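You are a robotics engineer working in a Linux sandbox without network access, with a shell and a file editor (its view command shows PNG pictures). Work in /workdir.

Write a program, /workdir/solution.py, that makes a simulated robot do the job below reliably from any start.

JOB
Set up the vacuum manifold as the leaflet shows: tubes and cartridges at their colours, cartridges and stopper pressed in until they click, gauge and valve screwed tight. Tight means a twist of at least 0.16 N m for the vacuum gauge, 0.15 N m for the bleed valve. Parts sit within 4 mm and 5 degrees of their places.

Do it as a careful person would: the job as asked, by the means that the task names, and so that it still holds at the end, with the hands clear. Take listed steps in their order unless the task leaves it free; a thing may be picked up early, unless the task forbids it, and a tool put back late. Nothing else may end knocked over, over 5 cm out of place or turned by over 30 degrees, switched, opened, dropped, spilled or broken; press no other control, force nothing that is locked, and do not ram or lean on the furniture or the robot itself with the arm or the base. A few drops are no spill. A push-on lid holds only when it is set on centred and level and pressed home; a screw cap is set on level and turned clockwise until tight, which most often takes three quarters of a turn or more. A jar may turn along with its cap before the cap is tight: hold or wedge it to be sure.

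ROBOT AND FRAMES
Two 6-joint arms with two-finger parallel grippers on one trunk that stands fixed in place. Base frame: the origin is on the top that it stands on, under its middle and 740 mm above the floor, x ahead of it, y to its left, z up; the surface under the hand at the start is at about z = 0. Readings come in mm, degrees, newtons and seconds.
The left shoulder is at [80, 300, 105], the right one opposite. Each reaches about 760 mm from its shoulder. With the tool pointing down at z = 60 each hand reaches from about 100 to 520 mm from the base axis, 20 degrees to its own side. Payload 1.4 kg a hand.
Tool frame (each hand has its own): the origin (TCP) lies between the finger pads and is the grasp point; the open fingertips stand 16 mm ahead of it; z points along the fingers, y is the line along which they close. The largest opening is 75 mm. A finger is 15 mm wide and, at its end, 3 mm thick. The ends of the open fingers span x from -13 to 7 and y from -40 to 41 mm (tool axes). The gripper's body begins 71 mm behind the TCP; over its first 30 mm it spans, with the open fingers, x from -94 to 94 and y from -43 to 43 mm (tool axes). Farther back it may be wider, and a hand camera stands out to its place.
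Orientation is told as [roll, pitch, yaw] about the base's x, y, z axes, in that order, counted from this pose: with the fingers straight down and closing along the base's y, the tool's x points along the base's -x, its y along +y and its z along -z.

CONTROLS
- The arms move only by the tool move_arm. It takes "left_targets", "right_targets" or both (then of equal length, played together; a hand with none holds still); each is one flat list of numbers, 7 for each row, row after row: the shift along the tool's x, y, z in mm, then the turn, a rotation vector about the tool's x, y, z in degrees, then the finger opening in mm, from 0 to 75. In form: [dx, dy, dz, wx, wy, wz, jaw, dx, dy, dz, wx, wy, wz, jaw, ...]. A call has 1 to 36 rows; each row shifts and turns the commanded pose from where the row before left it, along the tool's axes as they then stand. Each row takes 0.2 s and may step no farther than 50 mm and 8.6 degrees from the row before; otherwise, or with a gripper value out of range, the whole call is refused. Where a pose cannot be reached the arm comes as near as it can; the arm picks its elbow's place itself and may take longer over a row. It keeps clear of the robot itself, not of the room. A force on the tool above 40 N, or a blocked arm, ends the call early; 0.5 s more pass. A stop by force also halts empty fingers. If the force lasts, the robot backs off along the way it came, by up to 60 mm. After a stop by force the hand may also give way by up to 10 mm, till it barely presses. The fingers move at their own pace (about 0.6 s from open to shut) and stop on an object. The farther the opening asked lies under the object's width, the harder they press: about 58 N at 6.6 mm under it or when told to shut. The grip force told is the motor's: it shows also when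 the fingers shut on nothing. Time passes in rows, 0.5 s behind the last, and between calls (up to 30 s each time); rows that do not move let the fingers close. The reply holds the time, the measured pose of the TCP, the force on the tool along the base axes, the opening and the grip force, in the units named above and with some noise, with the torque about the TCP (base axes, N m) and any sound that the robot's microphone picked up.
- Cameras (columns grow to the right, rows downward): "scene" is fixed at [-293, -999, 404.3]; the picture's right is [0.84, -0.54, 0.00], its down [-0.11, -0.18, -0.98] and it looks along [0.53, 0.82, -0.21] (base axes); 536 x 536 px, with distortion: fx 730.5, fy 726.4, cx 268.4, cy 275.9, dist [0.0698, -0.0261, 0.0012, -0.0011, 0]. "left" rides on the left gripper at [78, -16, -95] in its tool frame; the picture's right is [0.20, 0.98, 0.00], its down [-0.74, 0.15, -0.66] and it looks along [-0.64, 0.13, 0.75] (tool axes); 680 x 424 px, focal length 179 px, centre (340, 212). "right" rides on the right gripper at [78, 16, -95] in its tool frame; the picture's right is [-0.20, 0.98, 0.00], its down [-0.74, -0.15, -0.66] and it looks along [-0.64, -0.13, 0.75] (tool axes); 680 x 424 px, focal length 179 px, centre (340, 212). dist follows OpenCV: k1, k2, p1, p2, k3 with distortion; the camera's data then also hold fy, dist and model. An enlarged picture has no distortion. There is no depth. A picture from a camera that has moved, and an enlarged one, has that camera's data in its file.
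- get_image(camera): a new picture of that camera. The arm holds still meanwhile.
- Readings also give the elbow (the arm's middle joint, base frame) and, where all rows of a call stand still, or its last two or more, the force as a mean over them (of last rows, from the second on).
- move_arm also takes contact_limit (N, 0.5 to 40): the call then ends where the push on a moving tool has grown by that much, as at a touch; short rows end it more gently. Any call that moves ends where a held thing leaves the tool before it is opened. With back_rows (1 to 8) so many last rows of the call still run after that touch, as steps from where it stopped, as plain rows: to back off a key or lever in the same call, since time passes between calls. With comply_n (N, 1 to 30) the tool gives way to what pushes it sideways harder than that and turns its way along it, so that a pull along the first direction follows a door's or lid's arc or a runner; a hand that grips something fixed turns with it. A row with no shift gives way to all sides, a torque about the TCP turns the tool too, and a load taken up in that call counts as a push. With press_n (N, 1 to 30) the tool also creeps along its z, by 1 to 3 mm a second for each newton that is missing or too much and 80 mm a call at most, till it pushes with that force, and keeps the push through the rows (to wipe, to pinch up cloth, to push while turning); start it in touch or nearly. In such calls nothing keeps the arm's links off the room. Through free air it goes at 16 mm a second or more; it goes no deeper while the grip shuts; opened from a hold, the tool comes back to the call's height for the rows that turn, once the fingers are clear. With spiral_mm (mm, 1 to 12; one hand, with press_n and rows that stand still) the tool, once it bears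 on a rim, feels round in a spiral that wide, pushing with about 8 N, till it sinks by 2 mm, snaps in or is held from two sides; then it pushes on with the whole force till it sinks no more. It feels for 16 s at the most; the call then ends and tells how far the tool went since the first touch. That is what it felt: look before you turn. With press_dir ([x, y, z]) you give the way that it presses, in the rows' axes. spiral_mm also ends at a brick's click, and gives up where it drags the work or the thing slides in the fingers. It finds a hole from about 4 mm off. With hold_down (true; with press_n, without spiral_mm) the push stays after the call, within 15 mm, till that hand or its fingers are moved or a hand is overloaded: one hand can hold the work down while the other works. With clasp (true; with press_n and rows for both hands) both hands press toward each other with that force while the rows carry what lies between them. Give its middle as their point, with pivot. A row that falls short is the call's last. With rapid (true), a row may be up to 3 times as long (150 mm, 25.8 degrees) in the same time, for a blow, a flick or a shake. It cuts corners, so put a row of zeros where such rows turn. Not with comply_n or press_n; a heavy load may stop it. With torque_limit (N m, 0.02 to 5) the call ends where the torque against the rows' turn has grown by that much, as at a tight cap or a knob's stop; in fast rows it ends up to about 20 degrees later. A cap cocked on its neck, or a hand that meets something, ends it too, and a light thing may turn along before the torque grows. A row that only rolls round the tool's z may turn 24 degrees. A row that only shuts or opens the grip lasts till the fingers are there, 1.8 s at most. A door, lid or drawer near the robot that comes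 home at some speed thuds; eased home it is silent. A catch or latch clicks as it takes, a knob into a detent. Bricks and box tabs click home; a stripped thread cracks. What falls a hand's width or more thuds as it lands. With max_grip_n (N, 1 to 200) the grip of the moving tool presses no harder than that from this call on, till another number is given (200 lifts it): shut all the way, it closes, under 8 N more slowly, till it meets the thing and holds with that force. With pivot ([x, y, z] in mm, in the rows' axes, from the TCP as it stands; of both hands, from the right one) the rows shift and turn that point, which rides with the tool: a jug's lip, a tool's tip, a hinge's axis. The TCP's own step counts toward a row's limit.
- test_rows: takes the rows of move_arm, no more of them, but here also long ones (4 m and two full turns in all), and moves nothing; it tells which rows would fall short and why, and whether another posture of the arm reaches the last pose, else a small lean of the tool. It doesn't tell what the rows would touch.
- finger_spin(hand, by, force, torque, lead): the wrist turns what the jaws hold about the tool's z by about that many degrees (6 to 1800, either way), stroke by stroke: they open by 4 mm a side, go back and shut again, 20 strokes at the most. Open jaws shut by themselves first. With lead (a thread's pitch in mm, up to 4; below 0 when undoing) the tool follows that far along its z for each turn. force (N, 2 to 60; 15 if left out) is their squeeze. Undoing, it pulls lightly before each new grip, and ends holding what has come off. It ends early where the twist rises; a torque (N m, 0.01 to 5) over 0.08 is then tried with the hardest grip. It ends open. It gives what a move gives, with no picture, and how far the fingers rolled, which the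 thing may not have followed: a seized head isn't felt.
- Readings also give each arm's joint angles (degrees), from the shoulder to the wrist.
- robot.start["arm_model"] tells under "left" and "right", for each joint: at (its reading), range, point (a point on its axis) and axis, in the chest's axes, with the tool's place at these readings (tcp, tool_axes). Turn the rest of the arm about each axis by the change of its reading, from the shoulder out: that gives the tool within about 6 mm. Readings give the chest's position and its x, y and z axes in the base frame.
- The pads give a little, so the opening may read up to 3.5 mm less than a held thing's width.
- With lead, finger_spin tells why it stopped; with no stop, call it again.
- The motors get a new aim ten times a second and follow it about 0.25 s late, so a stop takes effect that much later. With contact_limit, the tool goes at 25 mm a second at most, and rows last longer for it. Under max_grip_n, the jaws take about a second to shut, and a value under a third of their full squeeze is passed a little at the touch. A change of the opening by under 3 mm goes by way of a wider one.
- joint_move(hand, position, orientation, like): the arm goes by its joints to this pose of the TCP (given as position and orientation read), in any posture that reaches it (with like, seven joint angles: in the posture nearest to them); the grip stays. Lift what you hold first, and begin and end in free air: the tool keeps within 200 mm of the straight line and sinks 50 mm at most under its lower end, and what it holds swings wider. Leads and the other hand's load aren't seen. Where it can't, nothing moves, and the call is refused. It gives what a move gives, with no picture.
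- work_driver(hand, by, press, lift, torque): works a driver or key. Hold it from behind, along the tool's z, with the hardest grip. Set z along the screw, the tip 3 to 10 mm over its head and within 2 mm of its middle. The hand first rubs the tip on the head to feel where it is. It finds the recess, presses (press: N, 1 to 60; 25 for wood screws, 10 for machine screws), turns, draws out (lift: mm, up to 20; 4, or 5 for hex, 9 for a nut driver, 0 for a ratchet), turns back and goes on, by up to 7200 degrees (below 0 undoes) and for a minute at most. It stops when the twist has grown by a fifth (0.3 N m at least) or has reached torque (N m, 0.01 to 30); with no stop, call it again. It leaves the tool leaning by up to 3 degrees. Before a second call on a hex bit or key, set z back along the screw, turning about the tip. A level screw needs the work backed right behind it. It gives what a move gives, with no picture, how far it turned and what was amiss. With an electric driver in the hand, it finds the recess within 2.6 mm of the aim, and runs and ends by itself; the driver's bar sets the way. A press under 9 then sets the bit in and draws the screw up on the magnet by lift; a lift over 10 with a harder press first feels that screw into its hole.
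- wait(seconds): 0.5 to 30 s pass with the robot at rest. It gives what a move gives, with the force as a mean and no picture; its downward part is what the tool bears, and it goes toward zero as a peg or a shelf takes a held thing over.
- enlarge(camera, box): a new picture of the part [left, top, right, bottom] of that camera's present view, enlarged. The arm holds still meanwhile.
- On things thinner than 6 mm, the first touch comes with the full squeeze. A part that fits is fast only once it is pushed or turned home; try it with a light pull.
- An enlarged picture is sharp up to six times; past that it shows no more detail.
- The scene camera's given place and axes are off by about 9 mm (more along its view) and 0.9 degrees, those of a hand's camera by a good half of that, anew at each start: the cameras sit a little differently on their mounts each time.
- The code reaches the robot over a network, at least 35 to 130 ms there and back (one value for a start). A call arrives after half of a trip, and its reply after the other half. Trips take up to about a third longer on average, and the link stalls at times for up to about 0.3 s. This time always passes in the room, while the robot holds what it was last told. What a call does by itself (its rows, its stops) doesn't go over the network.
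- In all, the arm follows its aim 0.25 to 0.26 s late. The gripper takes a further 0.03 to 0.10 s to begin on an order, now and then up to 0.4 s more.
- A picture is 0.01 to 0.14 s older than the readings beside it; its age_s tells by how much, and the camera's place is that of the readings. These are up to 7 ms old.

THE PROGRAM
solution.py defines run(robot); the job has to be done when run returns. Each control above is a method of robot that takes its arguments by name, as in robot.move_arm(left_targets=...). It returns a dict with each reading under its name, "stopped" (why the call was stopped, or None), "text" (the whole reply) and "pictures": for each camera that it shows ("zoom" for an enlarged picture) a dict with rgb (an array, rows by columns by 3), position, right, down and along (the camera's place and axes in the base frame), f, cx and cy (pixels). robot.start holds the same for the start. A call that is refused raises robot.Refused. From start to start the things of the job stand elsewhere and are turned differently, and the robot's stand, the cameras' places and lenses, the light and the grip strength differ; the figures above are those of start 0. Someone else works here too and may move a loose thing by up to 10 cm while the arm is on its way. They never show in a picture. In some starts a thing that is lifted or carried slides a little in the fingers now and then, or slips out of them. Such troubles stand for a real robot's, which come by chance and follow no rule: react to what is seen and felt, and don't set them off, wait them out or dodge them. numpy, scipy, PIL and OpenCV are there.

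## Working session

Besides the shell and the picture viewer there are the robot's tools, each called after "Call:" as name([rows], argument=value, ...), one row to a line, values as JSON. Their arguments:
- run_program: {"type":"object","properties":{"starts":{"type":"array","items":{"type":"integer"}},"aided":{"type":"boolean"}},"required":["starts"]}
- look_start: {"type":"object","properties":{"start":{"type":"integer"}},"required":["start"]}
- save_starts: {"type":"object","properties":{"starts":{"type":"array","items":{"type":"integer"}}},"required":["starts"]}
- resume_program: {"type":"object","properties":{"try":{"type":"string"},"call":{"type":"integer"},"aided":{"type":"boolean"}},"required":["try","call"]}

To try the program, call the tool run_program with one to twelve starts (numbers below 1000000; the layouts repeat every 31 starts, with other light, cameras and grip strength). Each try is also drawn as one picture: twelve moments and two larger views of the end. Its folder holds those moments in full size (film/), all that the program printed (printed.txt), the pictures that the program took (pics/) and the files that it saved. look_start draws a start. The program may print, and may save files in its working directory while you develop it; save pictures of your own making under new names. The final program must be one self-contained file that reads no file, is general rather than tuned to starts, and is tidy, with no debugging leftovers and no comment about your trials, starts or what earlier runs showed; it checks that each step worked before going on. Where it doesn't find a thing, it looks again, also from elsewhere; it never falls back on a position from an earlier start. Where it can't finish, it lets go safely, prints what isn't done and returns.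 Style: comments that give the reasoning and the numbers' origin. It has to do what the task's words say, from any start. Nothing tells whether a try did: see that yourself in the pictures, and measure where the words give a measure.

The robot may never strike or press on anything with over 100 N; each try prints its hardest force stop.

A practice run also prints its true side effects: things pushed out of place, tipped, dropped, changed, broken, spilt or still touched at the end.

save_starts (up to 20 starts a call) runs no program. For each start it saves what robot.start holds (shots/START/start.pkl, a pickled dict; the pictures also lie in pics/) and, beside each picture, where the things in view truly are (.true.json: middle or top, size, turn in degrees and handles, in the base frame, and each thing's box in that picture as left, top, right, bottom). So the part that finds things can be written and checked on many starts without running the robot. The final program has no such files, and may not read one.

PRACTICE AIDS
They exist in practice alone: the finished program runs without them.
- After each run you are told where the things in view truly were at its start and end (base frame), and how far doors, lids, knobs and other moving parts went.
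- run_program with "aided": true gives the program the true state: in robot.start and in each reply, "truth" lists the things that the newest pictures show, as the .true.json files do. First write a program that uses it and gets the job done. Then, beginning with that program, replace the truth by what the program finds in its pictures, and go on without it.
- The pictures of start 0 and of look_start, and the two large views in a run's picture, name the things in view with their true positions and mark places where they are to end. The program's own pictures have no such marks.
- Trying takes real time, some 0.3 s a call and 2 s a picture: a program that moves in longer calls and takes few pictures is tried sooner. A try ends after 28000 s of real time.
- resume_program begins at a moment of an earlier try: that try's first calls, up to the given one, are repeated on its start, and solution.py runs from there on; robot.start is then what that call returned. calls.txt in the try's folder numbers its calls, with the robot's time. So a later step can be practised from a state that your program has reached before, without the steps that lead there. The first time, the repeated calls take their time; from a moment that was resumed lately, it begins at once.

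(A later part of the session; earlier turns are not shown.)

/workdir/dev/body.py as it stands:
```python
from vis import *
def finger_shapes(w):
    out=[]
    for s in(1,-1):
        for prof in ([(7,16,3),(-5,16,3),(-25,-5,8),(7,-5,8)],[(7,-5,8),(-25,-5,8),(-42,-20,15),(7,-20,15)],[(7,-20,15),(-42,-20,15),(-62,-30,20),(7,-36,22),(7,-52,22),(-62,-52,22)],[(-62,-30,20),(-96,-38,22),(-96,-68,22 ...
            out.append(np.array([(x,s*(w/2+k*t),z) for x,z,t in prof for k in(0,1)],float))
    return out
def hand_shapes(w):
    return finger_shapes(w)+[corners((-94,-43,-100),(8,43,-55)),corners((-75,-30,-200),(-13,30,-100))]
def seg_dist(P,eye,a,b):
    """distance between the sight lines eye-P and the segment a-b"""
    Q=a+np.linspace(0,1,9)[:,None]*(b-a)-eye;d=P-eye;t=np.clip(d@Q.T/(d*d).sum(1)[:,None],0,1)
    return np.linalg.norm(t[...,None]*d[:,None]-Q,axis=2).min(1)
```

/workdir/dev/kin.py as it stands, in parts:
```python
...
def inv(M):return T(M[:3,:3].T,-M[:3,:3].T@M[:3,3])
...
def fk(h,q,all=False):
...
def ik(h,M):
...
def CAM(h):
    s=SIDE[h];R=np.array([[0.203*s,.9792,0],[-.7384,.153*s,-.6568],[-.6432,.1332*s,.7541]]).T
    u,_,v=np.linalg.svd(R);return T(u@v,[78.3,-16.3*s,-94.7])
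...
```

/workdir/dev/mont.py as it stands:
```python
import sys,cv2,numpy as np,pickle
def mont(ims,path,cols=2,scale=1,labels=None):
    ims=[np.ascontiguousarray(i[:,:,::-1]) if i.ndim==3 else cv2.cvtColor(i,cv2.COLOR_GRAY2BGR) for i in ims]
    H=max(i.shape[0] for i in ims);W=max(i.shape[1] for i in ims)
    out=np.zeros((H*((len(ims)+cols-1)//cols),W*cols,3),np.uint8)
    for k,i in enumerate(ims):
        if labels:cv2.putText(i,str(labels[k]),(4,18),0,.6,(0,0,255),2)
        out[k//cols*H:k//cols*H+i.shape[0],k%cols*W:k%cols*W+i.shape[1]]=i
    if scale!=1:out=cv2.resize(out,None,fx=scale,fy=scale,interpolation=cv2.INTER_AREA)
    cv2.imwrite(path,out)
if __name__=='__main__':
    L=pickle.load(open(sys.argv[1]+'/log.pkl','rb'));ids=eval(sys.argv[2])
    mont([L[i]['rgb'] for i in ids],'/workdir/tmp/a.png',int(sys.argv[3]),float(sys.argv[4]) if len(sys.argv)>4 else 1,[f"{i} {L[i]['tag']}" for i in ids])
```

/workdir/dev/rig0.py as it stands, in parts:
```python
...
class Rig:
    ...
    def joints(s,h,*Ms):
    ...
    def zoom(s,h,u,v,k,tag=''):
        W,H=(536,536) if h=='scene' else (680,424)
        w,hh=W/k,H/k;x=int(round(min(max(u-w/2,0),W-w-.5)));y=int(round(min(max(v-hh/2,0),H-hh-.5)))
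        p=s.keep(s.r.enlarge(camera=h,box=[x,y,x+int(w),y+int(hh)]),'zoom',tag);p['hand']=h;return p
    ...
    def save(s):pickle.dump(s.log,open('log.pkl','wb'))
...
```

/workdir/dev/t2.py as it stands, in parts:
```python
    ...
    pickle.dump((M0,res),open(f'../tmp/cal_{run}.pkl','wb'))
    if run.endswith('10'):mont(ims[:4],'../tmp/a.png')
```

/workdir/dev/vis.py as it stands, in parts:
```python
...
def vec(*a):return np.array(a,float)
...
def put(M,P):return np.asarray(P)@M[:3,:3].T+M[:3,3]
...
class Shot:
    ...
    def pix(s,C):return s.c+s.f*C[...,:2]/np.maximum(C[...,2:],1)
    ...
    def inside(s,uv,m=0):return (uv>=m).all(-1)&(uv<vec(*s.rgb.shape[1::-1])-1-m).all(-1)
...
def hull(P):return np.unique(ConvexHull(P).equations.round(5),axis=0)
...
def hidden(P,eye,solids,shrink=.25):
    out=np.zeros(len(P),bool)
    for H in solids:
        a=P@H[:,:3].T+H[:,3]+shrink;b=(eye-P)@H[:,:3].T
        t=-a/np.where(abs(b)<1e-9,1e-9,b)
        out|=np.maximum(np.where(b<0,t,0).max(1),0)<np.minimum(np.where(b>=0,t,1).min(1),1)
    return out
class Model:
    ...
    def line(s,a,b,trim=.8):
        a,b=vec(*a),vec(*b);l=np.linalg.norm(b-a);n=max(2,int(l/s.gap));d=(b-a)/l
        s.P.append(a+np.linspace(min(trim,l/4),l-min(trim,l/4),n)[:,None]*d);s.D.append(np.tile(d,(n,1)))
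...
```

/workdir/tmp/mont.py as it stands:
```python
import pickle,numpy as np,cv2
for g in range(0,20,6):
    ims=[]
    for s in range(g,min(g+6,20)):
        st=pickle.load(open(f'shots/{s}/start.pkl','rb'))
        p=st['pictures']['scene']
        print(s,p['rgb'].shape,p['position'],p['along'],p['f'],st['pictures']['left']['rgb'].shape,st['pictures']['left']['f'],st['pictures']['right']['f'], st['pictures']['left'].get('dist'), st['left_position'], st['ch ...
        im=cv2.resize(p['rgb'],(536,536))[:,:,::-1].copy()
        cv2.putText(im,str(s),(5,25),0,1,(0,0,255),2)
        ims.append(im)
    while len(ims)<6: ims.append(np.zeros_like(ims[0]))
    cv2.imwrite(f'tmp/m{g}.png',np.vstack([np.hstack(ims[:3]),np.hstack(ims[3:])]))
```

Call:
run_program(starts=[0,2,5,7,8,9,15,16], aided=true)

```text
start 0: the program ran to its end; ended at 51 s after 58 calls; force stops 0; side effects: none; picture: runs/009_start0/film.png
truly, at the start (base frame, mm): collection rack middle [262.0, 383.0, 53.0], turned 164.0 degrees; manifold lid middle [505.0, 549.0, 22.0], turned -128.0 degrees; red collection tube middle [465.0, -123.0, 54.0], turned -88.0 degrees; stopcock middle [482.0, 124.0, 6.0], turned 168.0 degrees; yellow collection tube middle [467.0, -211.0, 54.0], turned -88.0 degrees; green collection tube middle [462.0, -35.0, 54.0], turned -88.0 degrees; stopcock middle [546.0, -252.0, 6.0], turned -108.0 degrees; blue collection tube middle [466.0, -167.0, 54.0], turned -88.0 degrees; stopcock middle [139.0, 120.0, 6.0], turned -85.0 degrees; purple collection tube middle [463.0, -79.0, 54.0], turned -88.0 degrees; stopcock middle [277.0, -309.0, 6.0], turned -55.0 degrees; red cartridge middle [418.0, -169.0, 42.0], turned 92.0 degrees; yellow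 cartridge middle [484.0, 32.0, 9.0], turned -110.0 degrees; green cartridge middle [369.0, -304.0, 9.0], turned -113.0 degrees; blue cartridge middle [415.0, -81.0, 42.0], turned 92.0 degrees; purple cartridge middle [417.0, -125.0, 42.0], turned 92.0 degrees
truly, at the end (base frame, mm): collection rack middle [262.0, 383.0, 53.0], turned 164.0 degrees; manifold lid middle [505.0, 549.0, 22.0], turned -128.0 degrees; red collection tube middle [465.0, -123.0, 54.0], turned -88.0 degrees; stopcock middle [482.0, 124.0, 6.0], turned 168.0 degrees; yellow collection tube middle [467.0, -211.0, 54.0], turned -88.0 degrees; stopcock middle [164.0, -146.0, 6.0], turned -91.0 degrees; green collection tube middle [462.0, -35.0, 54.0], turned -88.0 degrees; stopcock middle [546.0, -252.0, 6.0], turned -108.0 degrees; blue collection tube middle [466.0, -167.0, 54.0], turned -88.0 degrees; stopcock middle [139.0, 120.0, 6.0], turned -85.0 degrees; purple collection tube middle [463.0, -79.0, 54.0], turned -88.0 degrees; stopcock middle [277.0, -309.0, 6.0], turned -55.0 degrees; red cartridge middle [418.0, -169.0, 42.0], turned 92.0 degrees; yellow cartridge middle [484.0, 32.0, 9.0], turned -110.0 degrees; green cartridge middle [369.0, -304.0, 9.0], turned -113.0 degrees; blue cartridge middle [415.0, -81.0, 42.0], turned 92.0 degrees
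82.3896815776825

start 2: the program ran to its end; ended at 49 s after 58 calls; force stops 0; side effects: none; picture: runs/009_start2/film.png
truly, at the start (base frame, mm): collection rack middle [235.0, 253.0, 53.0], turned -83.0 degrees; manifold lid middle [427.0, 267.0, 22.0], turned 72.0 degrees; red collection tube middle [446.0, -270.0, 54.0], turned -90.0 degrees; stopcock middle [506.0, -125.0, 6.0], turned 15.0 degrees; yellow collection tube middle [446.0, -358.0, 54.0], turned -90.0 degrees; stopcock middle [226.0, -42.0, 6.0], turned -176.0 degrees; green collection tube middle [446.0, -182.0, 54.0], turned -90.0 degrees; stopcock middle [148.0, -85.0, 6.0], turned 75.0 degrees; blue collection tube middle [446.0, -314.0, 54.0], turned -90.0 degrees; stopcock middle [221.0, 81.0, 6.0], turned 167.0 degrees; purple collection tube middle [446.0, -226.0, 54.0], turned -90.0 degrees; stopcock middle [418.0, 25.0, 6.0], turned -50.0 degrees; red cartridge middle [398.0, -314.0, 42.0], turned 90.0 degrees; yellow cartridge middle [379.0, -140.0, 9.0], turned -120.0 degrees; green cartridge middle [483.0, -410.0, 9.0], turned 118.0 degrees; blue cartridge middle [398.0, -226.0, 42.0], turned 90.0 degrees
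truly, at the end (base frame, mm): collection rack middle [235.0, 253.0, 53.0], turned -83.0 degrees; manifold lid middle [427.0, 267.0, 22.0], turned 72.0 degrees; red collection tube middle [446.0, -270.0, 54.0], turned -90.0 degrees; stopcock middle [506.0, -125.0, 6.0], turned 15.0 degrees; yellow collection tube middle [446.0, -358.0, 54.0], turned -90.0 degrees; stopcock middle [226.0, -42.0, 6.0], turned -176.0 degrees; green collection tube middle [446.0, -182.0, 54.0], turned -90.0 degrees; stopcock middle [148.0, -85.0, 6.0], turned 75.0 degrees; blue collection tube middle [446.0, -314.0, 54.0], turned -90.0 degrees; stopcock middle [221.0, 81.0, 6.0], turned 167.0 degrees; purple collection tube middle [446.0, -226.0, 54.0], turned -90.0 degrees; stopcock middle [418.0, 25.0, 6.0], turned -50.0 degrees; red cartridge middle [398.0, -314.0, 42.0], turned 90.0 degrees; yellow cartridge middle [379.0, -140.0, 9.0], turned -120.0 degrees; green cartridge middle [483.0, -410.0, 9.0], turned 118.0 degrees; blue cartridge middle [398.0, -226.0, 42.0], turned 90.0 degrees
78.47090578079224

start 5: the program ran to its end; ended at 53 s after 58 calls; force stops 0; side effects: none; picture: runs/009_start5/film.png
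truly, at the start (base frame, mm): collection rack middle [263.0, 102.0, 53.0], turned -6.0 degrees; manifold lid middle [346.0, 277.0, 22.0], turned -153.0 degrees; red collection tube middle [446.0, -370.0, 54.0], turned -90.0 degrees; stopcock middle [99.0, -473.0, 6.0], turned -27.0 degrees; yellow collection tube middle [446.0, -458.0, 54.0], turned -90.0 degrees; stopcock middle [169.0, -218.0, 6.0], turned 110.0 degrees; green collection tube middle [446.0, -282.0, 54.0], turned -90.0 degrees; stopcock middle [114.0, -404.0, 6.0], turned -63.0 degrees; blue collection tube middle [446.0, -414.0, 54.0], turned -90.0 degrees; stopcock middle [506.0, -311.0, 6.0], turned 33.0 degrees; purple collection tube middle [446.0, -326.0, 54.0], turned -90.0 degrees; stopcock middle [341.0, -471.0, 6.0], turned -5.0 degrees; red cartridge middle [398.0, -414.0, 42.0], turned 90.0 degrees; yellow cartridge middle [433.0, -125.0, 9.0], turned 177.0 degrees; green cartridge middle [380.0, -536.0, 9.0], turned 171.0 degrees; blue cartridge middle [398.0, -326.0, 42.0], turned 90.0 degrees
truly, at the end (base frame, mm): collection rack middle [263.0, 102.0, 53.0], turned -6.0 degrees; manifold lid middle [346.0, 277.0, 22.0], turned -153.0 degrees; red collection tube middle [446.0, -370.0, 54.0], turned -90.0 degrees; stopcock middle [99.0, -473.0, 6.0], turned -27.0 degrees; yellow collection tube middle [446.0, -458.0, 54.0], turned -90.0 degrees; stopcock middle [169.0, -218.0, 6.0], turned 110.0 degrees; green collection tube middle [446.0, -282.0, 54.0], turned -90.0 degrees; stopcock middle [114.0, -404.0, 6.0], turned -63.0 degrees; blue collection tube middle [446.0, -414.0, 54.0], turned -90.0 degrees; stopcock middle [506.0, -311.0, 6.0], turned 33.0 degrees; purple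 collection tube middle [446.0, -326.0, 54.0], turned -90.0 degrees; stopcock middle [341.0, -471.0, 6.0], turned -5.0 degrees; red cartridge middle [398.0, -414.0, 42.0], turned 90.0 degrees; yellow cartridge middle [433.0, -125.0, 9.0], turned 177.0 degrees; green cartridge middle [380.0, -536.0, 9.0], turned 171.0 degrees; blue cartridge middle [398.0, -326.0, 42.0], turned 90.0 degrees
STOP stopped in row 4 (left hand): the arm was blocked; the commanded pose is now the measured one
81.6268572807312

start 7: the program ran to its end; ended at 50 s after 58 calls; force stops 0; side effects: none; picture: runs/009_start7/film.png
truly, at the start (base frame, mm): collection rack middle [148.0, 127.0, 53.0], turned 92.0 degrees; manifold lid middle [414.0, 250.0, 22.0], turned -33.0 degrees; red collection tube middle [477.0, -345.0, 54.0], turned -91.0 degrees; stopcock middle [155.0, -121.0, 6.0], turned 65.0 degrees; yellow collection tube middle [475.0, -433.0, 54.0], turned -91.0 degrees; stopcock middle [156.0, -238.0, 6.0], turned -106.0 degrees; green collection tube middle [478.0, -257.0, 54.0], turned -91.0 degrees; stopcock middle [107.0, -422.0, 6.0], turned 43.0 degrees; stopcock middle [99.0, -509.0, 6.0], turned 81.0 degrees; purple collection tube middle [477.0, -301.0, 54.0], turned -91.0 degrees; stopcock middle [436.0, -157.0, 6.0], turned -115.0 degrees; red cartridge middle [428.0, -388.0, 42.0], turned 89.0 degrees; yellow cartridge middle [363.0, -237.0, 9.0], turned -103.0 degrees; green cartridge middle [380.0, -519.0, 9.0], turned 22.0 degrees; blue cartridge middle [429.0, -300.0, 42.0], turned 89.0 degrees; purple cartridge middle [429.0, -344.0, 42.0], turned 89.0 degrees
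truly, at the end (base frame, mm): collection rack middle [148.0, 127.0, 53.0], turned 92.0 degrees; manifold lid middle [414.0, 250.0, 22.0], turned -33.0 degrees; red collection tube middle [477.0, -345.0, 54.0], turned -91.0 degrees; stopcock middle [155.0, -121.0, 6.0], turned 65.0 degrees; yellow collection tube middle [475.0, -433.0, 54.0], turned -91.0 degrees; stopcock middle [156.0, -238.0, 6.0], turned -106.0 degrees; green collection tube middle [478.0, -257.0, 54.0], turned -91.0 degrees; stopcock middle [107.0, -422.0, 6.0], turned 43.0 degrees; blue collection tube middle [476.0, -389.0, 54.0], turned -91.0 degrees; stopcock middle [99.0, -509.0, 6.0], turned 81.0 degrees; purple collection tube middle [477.0, -301.0, 54.0], turned -91.0 degrees; stopcock middle [436.0, -157.0, 6.0], turned -115.0 degrees; red cartridge middle [428.0, -388.0, 42.0], turned 89.0 degrees; yellow cartridge middle [363.0, -237.0, 9.0], turned -103.0 degrees; green cartridge middle [380.0, -519.0, 9.0], turned 22.0 degrees; blue cartridge middle [429.0, -300.0, 42.0], turned 89.0 degrees
STOP stopped in row 4 (left hand): the arm was blocked; the commanded pose is now the measured one
81.880441904068

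start 8: the program ran to its end; ended at 49 s after 58 calls; force stops 0; side effects: none; picture: runs/009_start8/film.png
truly, at the start (base frame, mm): collection rack middle [170.0, 111.0, 53.0], turned -59.0 degrees; manifold lid middle [432.0, 332.0, 22.0], turned -81.0 degrees; red collection tube middle [466.0, -301.0, 54.0], turned -94.0 degrees; stopcock middle [432.0, 26.0, 6.0], turned -99.0 degrees; yellow collection tube middle [460.0, -389.0, 54.0], turned -94.0 degrees; stopcock middle [444.0, -61.0, 6.0], turned 34.0 degrees; green collection tube middle [472.0, -213.0, 54.0], turned -94.0 degrees; stopcock middle [223.0, -65.0, 6.0], turned -49.0 degrees; blue collection tube middle [463.0, -345.0, 54.0], turned -94.0 degrees; stopcock middle [392.0, -213.0, 6.0], turned -6.0 degrees; purple collection tube middle [469.0, -257.0, 54.0], turned -94.0 degrees; stopcock middle [495.0, -162.0, 6.0], turned -118.0 degrees; red cartridge middle [327.0, -203.0, 31.0], turned 168.0 degrees; yellow cartridge middle [414.0, -151.0, 9.0], turned -92.0 degrees; green cartridge middle [412.0, -385.0, 42.0], turned 86.0 degrees; blue cartridge middle [421.0, -254.0, 42.0], turned 86.0 degrees
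truly, at the end (base frame, mm): collection rack middle [170.0, 111.0, 53.0], turned -59.0 degrees; manifold lid middle [432.0, 332.0, 22.0], turned -81.0 degrees; red collection tube middle [466.0, -301.0, 54.0], turned -94.0 degrees; stopcock middle [432.0, 26.0, 6.0], turned -99.0 degrees; yellow collection tube middle [460.0, -389.0, 54.0], turned -94.0 degrees; stopcock middle [444.0, -61.0, 6.0], turned 34.0 degrees; green collection tube middle [472.0, -213.0, 54.0], turned -94.0 degrees; stopcock middle [223.0, -65.0, 6.0], turned -49.0 degrees; blue collection tube middle [463.0, -345.0, 54.0], turned -94.0 degrees; stopcock middle [392.0, -213.0, 6.0], turned -6.0 degrees; purple collection tube middle [469.0, -257.0, 54.0], turned -94.0 degrees; stopcock middle [495.0, -162.0, 6.0], turned -118.0 degrees; red cartridge middle [327.0, -203.0, 31.0], turned 168.0 degrees; yellow cartridge middle [414.0, -151.0, 9.0], turned -92.0 degrees; green cartridge middle [412.0, -385.0, 42.0], turned 86.0 degrees; blue cartridge middle [421.0, -254.0, 42.0], turned 86.0 degrees
76.95569682121277

start 9: the program ran to its end; ended at 52 s after 58 calls; force stops 0; side effects: none; picture: runs/009_start9/film.png
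truly, at the start (base frame, mm): collection rack middle [210.0, 521.0, 53.0], turned -90.0 degrees; manifold lid middle [478.0, 547.0, 22.0], turned -167.0 degrees; red collection tube middle [494.0, -68.0, 54.0], turned -94.0 degrees; stopcock middle [209.0, 344.0, 6.0], turned 81.0 degrees; yellow collection tube middle [488.0, -156.0, 54.0], turned -94.0 degrees; stopcock middle [461.0, 176.0, 6.0], turned 134.0 degrees; green collection tube middle [501.0, 19.0, 54.0], turned -94.0 degrees; stopcock middle [111.0, -189.0, 6.0], turned -151.0 degrees; blue collection tube middle [491.0, -112.0, 54.0], turned -94.0 degrees; stopcock middle [176.0, 24.0, 6.0], turned -121.0 degrees; purple collection tube middle [497.0, -25.0, 54.0], turned -94.0 degrees; stopcock middle [448.0, 123.0, 6.0], turned -135.0 degrees; red cartridge middle [443.0, -109.0, 42.0], turned 86.0 degrees; yellow cartridge middle [420.0, 23.0, 9.0], turned -3.0 degrees; green cartridge middle [366.0, -239.0, 9.0], turned 39.0 degrees; blue cartridge middle [450.0, -21.0, 42.0], turned 86.0 degrees
truly, at the end (base frame, mm): collection rack middle [210.0, 521.0, 53.0], turned -90.0 degrees; manifold lid middle [478.0, 547.0, 22.0], turned -167.0 degrees; red collection tube middle [494.0, -68.0, 54.0], turned -94.0 degrees; stopcock middle [209.0, 344.0, 6.0], turned 81.0 degrees; yellow collection tube middle [488.0, -156.0, 54.0], turned -94.0 degrees; stopcock middle [461.0, 176.0, 6.0], turned 134.0 degrees; green collection tube middle [501.0, 19.0, 54.0], turned -94.0 degrees; stopcock middle [111.0, -189.0, 6.0], turned -151.0 degrees; blue collection tube middle [491.0, -112.0, 54.0], turned -94.0 degrees; stopcock middle [176.0, 24.0, 6.0], turned -121.0 degrees; purple collection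 tube middle [497.0, -25.0, 54.0], turned -94.0 degrees; stopcock middle [448.0, 123.0, 6.0], turned -135.0 degrees; red cartridge middle [443.0, -109.0, 42.0], turned 86.0 degrees; yellow cartridge middle [420.0, 23.0, 9.0], turned -3.0 degrees; green cartridge middle [366.0, -239.0, 9.0], turned 39.0 degrees; blue cartridge middle [450.0, -21.0, 42.0], turned 86.0 degrees
82.20268630981445

start 15: the program ran to its end; ended at 49 s after 58 calls; force stops 0; side effects: none; picture: runs/009_start15/film.png
truly, at the start (base frame, mm): collection rack middle [103.0, 644.0, 53.0], turned -42.0 degrees; manifold lid middle [383.0, 911.0, 22.0], turned -16.0 degrees; red collection tube middle [399.0, 282.0, 54.0], turned -90.0 degrees; stopcock middle [177.0, 409.0, 6.0], turned 110.0 degrees; yellow collection tube middle [399.0, 194.0, 54.0], turned -90.0 degrees; stopcock middle [219.0, 97.0, 6.0], turned -17.0 degrees; green collection tube middle [400.0, 370.0, 54.0], turned -90.0 degrees; stopcock middle [563.0, 272.0, 6.0], turned 167.0 degrees; blue collection tube middle [399.0, 238.0, 54.0], turned -90.0 degrees; stopcock middle [1.0, 465.0, 6.0], turned -133.0 degrees; purple collection tube middle [400.0, 326.0, 54.0], turned -90.0 degrees; stopcock middle [138.0, 309.0, 6.0], turned -164.0 degrees; red cartridge middle [313.0, 220.0, 9.0], turned 6.0 degrees; yellow cartridge middle [314.0, 375.0, 9.0], turned 152.0 degrees; green cartridge middle [323.0, 112.0, 9.0], turned -73.0 degrees; blue cartridge middle [285.0, 354.0, 9.0], turned -2.0 degrees
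truly, at the end (base frame, mm): collection rack middle [103.0, 644.0, 53.0], turned -42.0 degrees; manifold lid middle [383.0, 911.0, 22.0], turned -16.0 degrees; red collection tube middle [399.0, 282.0, 54.0], turned -90.0 degrees; stopcock middle [177.0, 409.0, 6.0], turned 110.0 degrees; yellow collection tube middle [399.0, 194.0, 54.0], turned -90.0 degrees; stopcock middle [219.0, 97.0, 6.0], turned -17.0 degrees; green collection tube middle [400.0, 370.0, 54.0], turned -90.0 degrees; stopcock middle [563.0, 272.0, 6.0], turned 167.0 degrees; blue collection tube middle [399.0, 238.0, 54.0], turned -90.0 degrees; stopcock middle [1.0, 465.0, 6.0], turned -133.0 degrees; purple collection tube middle [400.0, 326.0, 54.0], turned -90.0 degrees; stopcock middle [138.0, 309.0, 6.0], turned -164.0 degrees; red cartridge middle [313.0, 220.0, 9.0], turned 6.0 degrees; yellow cartridge middle [314.0, 375.0, 9.0], turned 152.0 degrees; green cartridge middle [323.0, 112.0, 9.0], turned -73.0 degrees; blue cartridge middle [285.0, 354.0, 9.0], turned -2.0 degrees
80.64624214172363

start 16: the program ran to its end; ended at 51 s after 58 calls; force stops 0; side effects: none; picture: runs/009_start16/film.png
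truly, at the start (base frame, mm): collection rack middle [89.0, 679.0, 53.0], turned 163.0 degrees; manifold lid middle [441.0, 852.0, 22.0], turned 162.0 degrees; red collection tube middle [463.0, 196.0, 54.0], turned -86.0 degrees; stopcock middle [432.0, 498.0, 6.0], turned -119.0 degrees; yellow collection tube middle [468.0, 108.0, 54.0], turned -86.0 degrees; stopcock middle [318.0, 63.0, 6.0], turned -6.0 degrees; green collection tube middle [457.0, 284.0, 54.0], turned -86.0 degrees; stopcock middle [335.0, 33.0, 6.0], turned 105.0 degrees; blue collection tube middle [466.0, 152.0, 54.0], turned -86.0 degrees; stopcock middle [139.0, 127.0, 6.0], turned -170.0 degrees; purple collection tube middle [460.0, 240.0, 54.0], turned -86.0 degrees; stopcock middle [189.0, 353.0, 6.0], turned 139.0 degrees; red cartridge middle [418.0, 149.0, 42.0], turned 94.0 degrees; yellow cartridge middle [435.0, 385.0, 9.0], turned -164.0 degrees; green cartridge middle [421.0, 105.0, 42.0], turned 94.0 degrees; blue cartridge middle [378.0, 208.0, 9.0], turned -23.0 degrees
truly, at the end (base frame, mm): collection rack middle [89.0, 679.0, 53.0], turned 163.0 degrees; manifold lid middle [441.0, 852.0, 22.0], turned 162.0 degrees; red collection tube middle [463.0, 196.0, 54.0], turned -86.0 degrees; stopcock middle [432.0, 498.0, 6.0], turned -119.0 degrees; yellow collection tube middle [468.0, 108.0, 54.0], turned -86.0 degrees; stopcock middle [318.0, 63.0, 6.0], turned -6.0 degrees; green collection tube middle [457.0, 284.0, 54.0], turned -86.0 degrees; stopcock middle [335.0, 33.0, 6.0], turned 105.0 degrees; blue collection tube middle [466.0, 152.0, 54.0], turned -86.0 degrees; stopcock middle [139.0, 127.0, 6.0], turned -170.0 degrees; purple collection tube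 middle [460.0, 240.0, 54.0], turned -86.0 degrees; stopcock middle [189.0, 353.0, 6.0], turned 139.0 degrees; red cartridge middle [418.0, 149.0, 42.0], turned 94.0 degrees; yellow cartridge middle [435.0, 385.0, 9.0], turned -164.0 degrees; green cartridge middle [421.0, 105.0, 42.0], turned 94.0 degrees; purple cartridge middle [415.0, 193.0, 42.0], turned 94.0 degrees
78.50697541236877
```

```bash
cd /workdir/dev; cat > t6.py <<'E'
from body import *
import pickle,sys
from mont import mont
def ortho(L,res=2.):
    X,Y=np.meshgrid(np.arange(800,-150,-res),np.arange(1150,-750,-res),indexing='ij');P=np.stack([X,Y,0*X],-1).reshape(-1,3)
    best=np.zeros(len(P));out=np.zeros((len(P),3),np.uint8)
    for p in L:
        if p['tag']!='wide':continue
        sh=Shot(p);C=put(inv(sh.cam),P);uv=sh.pix(C);ok=(C[:,2]>0)&sh.inside(uv)
        sc=sh.cam[2,3]/np.linalg.norm(C,axis=1)*ok
        i=np.flatnonzero(sc>best);bl=[hull(put(inv(CAM(p['hand'])),s)) for s in hand_shapes(0)]
        i=i[~hidden(C[i],np.zeros(3),bl,-6)]
        best[i]=sc[i];out[i]=sh.rgb[uv[i,1].round().astype(int),uv[i,0].round().astype(int)]
    im=out.reshape(X.shape+(3,)).copy()
    for y in range(-600,1200,200):cv2.line(im,(int((1150-y)/res),0),(int((1150-y)/res),10),(255,0,0));cv2.putText(im,str(y),(int((1150-y)/res),22),0,.4,(255,0,0))
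    for x in range(0,800,100):cv2.line(im,(0,int((800-x)/res)),(10,int((800-x)/res)),(255,0,0));cv2.putText(im,str(x),(12,int((800-x)/res)),0,.4,(255,0,0))
    return im
ims=[];S=[0,2,5,7,8,9,15,16]
for s in S:
    L=pickle.load(open(f'../runs/009_start{s}/log.pkl','rb'));ims.append(ortho(L))
    th={}
    for p in L:
        for t in p['truth']:
            if not any(k in t['name'] for k in('tube','cartridge','stopcock','rack','lid')):th[t['name']]=t
    print(s,[(t['name'],t['centre'],t['size'],t['yaw'],t['tilt']) for t in th.values()])
mont(ims,'../tmp/a.png',2,labels=S)
E
python3 t6.py
```

```text
0 []
2 []
5 []
7 []
8 []
9 []
15 []
16 []
```

View /workdir/tmp/a.png

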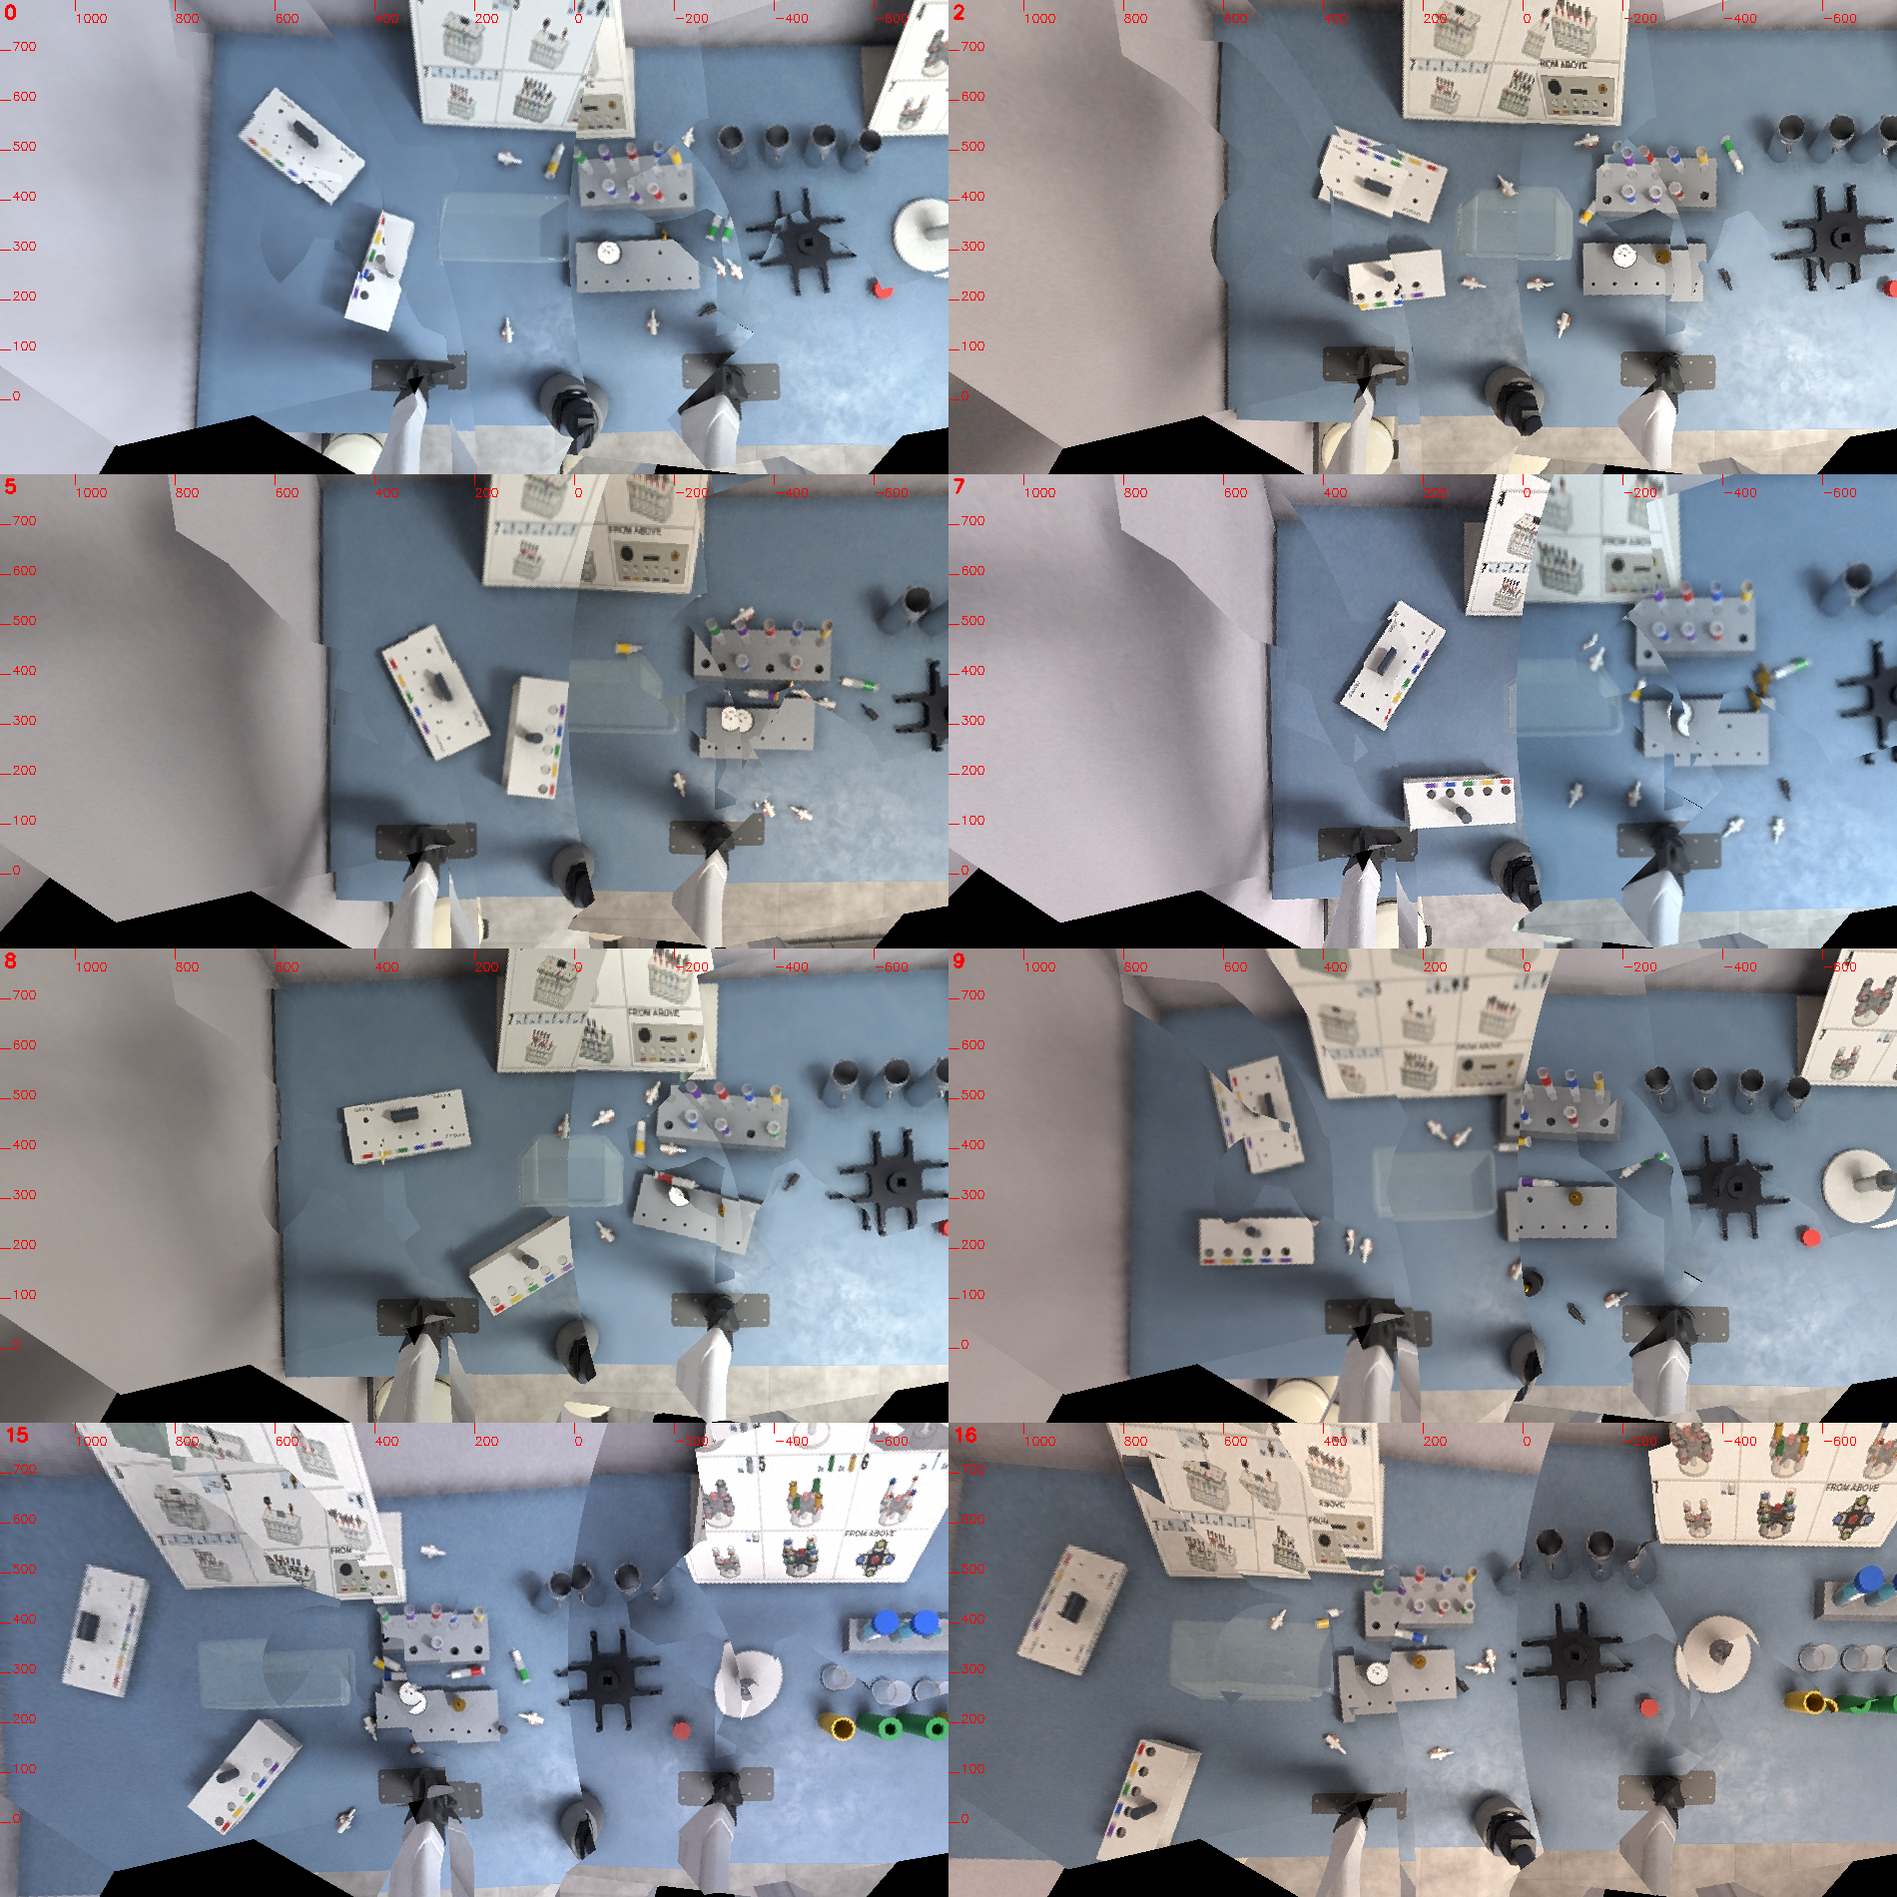

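```bash
cat > /workdir/solution.py <<'E'
import sys;sys.path.insert(0,'/workdir/dev')
from rig0 import *
from body import *
def run(robot):
    g=Rig(robot);rng=np.random.default_rng(1);h='left'
    g.joints('right',[-40,-30,95,70,90,0]);g.jaw[h]=0
    g.joints('left',[0,-20,90,70,90,0])
    Q=rng.uniform([-60,-50,50,20,15,-115],[80,60,150,86,165,115],(60000,6));C=[]
    for q in Q:
        M,J,_=fk(h,q,True);c=M@CAM(h)
        pts=np.array([M[:3,3],c[:3,3],J[3],put(M,vec(-90,0,-60)),put(M,vec(0,0,-100))])
        tank=(abs(pts[:,0]-335)<130)&(abs(pts[:,1]-120)<190)|(pts[:,1]>300)|(pts[:,0]>350)
        if (pts[:,2]<np.where(tank,185,110)).any() or pts[:,0].max()>470 or pts[:,0].min()<110 or pts[:,1].max()>560 or J[2][2]<260:continue
        C.append((q,c))
    bl=[hull(put(inv(CAM(h)),s)) for s in hand_shapes(0)]
    def at(P,d,size,tag):
        P=vec(*P);d=vec(*d);best=None
        for q,c in C:
            e=np.linalg.norm(c[:3,3]-P-d)
            if best and e>best[0]:continue
            X=put(inv(c),P);uv=179.3*X[:2]/X[2];rr=179.3*size/2/X[2]
            if X[2]<50 or abs(uv[0])>250-rr or uv[1]<-200+rr*.6 or uv[1]>-40-rr*.6:continue
            best=(e,q,X[2],uv)
        q=best[1];q0=ik(h,g.cmd[h]);up=lambda q:[q[0],min(q[1],0),min(q[2],80),min(q[3],70),q[4],q[5]]
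        g.joints(h,up(q0),up(q),q)
        u,v=g.pix(h,P);g.zoom(h,u,v,min(6,max(1.2,500/(179.3*size/best[2]))),tag)
    for d in((0,0,280),(-150,0,200),(-60,200,200),(0,-200,200)):at((335,120,70),d,300,'tank')
    for d in((0,0,250),(0,-200,120),(120,-150,150)):at((222,436,50),d,260,'rack')
    for d in((0,0,150),(-50,-70,130)):at((227,122,6),d,80,'sc')
    for d in((0,0,260),(-100,150,150)):at((280,-200,22),d,300,'block')
    for d in((0,0,260),(-150,150,150)):at((432,-170,45),d,300,'stand')
    for d in((-120,60,60),(-30,30,150)):at((305,-160,45),d,110,'gauge')
    for d in((-120,60,60),(-30,30,150)):at((300,-245,45),d,100,'valve')
    for d in((0,0,190),(-100,0,180)):at((356,-85,9),d,110,'cart')
    at((452,-81,70),(-150,-30,100),120,'tube')
    at((431,519,20),(-60,-180,170),240,'lid')
    g.save()
E
```

```text
(no output)
```

Call:
run_program(starts=[10])

```text
start 10: the program ran to its end; ended at 130 s after 46 calls; force stops 0; side effects: none; picture: runs/010_start10/film.png
truly, at the start (base frame, mm): collection rack middle [222.0, 436.0, 53.0], turned -1.0 degrees; manifold lid middle [431.0, 519.0, 22.0], turned 79.0 degrees; red collection tube middle [458.0, -169.0, 54.0], turned -86.0 degrees; stopcock middle [255.0, -50.0, 6.0], turned 106.0 degrees; yellow collection tube middle [464.0, -257.0, 54.0], turned -86.0 degrees; stopcock middle [461.0, -334.0, 6.0], turned 132.0 degrees; green collection tube middle [452.0, -81.0, 54.0], turned -86.0 degrees; stopcock middle [166.0, -280.0, 6.0], turned 93.0 degrees; blue collection tube middle [461.0, -213.0, 54.0], turned -86.0 degrees; stopcock middle [227.0, 122.0, 6.0], turned 76.0 degrees; purple collection tube middle [455.0, -125.0, 54.0], turned -86.0 degrees; stopcock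 middle [534.0, -214.0, 6.0], turned 27.0 degrees; red cartridge middle [413.0, -216.0, 42.0], turned 94.0 degrees; yellow cartridge middle [356.0, -85.0, 9.0], turned -176.0 degrees; green cartridge middle [379.0, -314.0, 9.0], turned -139.0 degrees; blue cartridge middle [407.0, -128.0, 42.0], turned 94.0 degrees
truly, at the end (base frame, mm): collection rack middle [222.0, 436.0, 53.0], turned -1.0 degrees; manifold lid middle [431.0, 519.0, 22.0], turned 79.0 degrees; red collection tube middle [458.0, -169.0, 54.0], turned -86.0 degrees; stopcock middle [255.0, -50.0, 6.0], turned 106.0 degrees; yellow collection tube middle [464.0, -257.0, 54.0], turned -86.0 degrees; stopcock middle [461.0, -334.0, 6.0], turned 132.0 degrees; green collection tube middle [452.0, -81.0, 54.0], turned -86.0 degrees; stopcock middle [166.0, -280.0, 6.0], turned 93.0 degrees; blue collection tube middle [461.0, -213.0, 54.0], turned -86.0 degrees; stopcock middle [227.0, 122.0, 6.0], turned 76.0 degrees; purple collection tube middle [455.0, -125.0, 54.0], turned -86.0 degrees; stopcock middle [534.0, -214.0, 6.0], turned 27.0 degrees; red cartridge middle [413.0, -216.0, 42.0], turned 94.0 degrees; yellow cartridge middle [356.0, -85.0, 9.0], turned -176.0 degrees; green cartridge middle [379.0, -314.0, 9.0], turned -139.0 degrees; blue cartridge middle [407.0, -128.0, 42.0], turned 94.0 degrees
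```

```bash
cd /workdir; python3 dev/mont.py runs/010_start10 "range(21)" 4 .72
```

```text
(no output)
```

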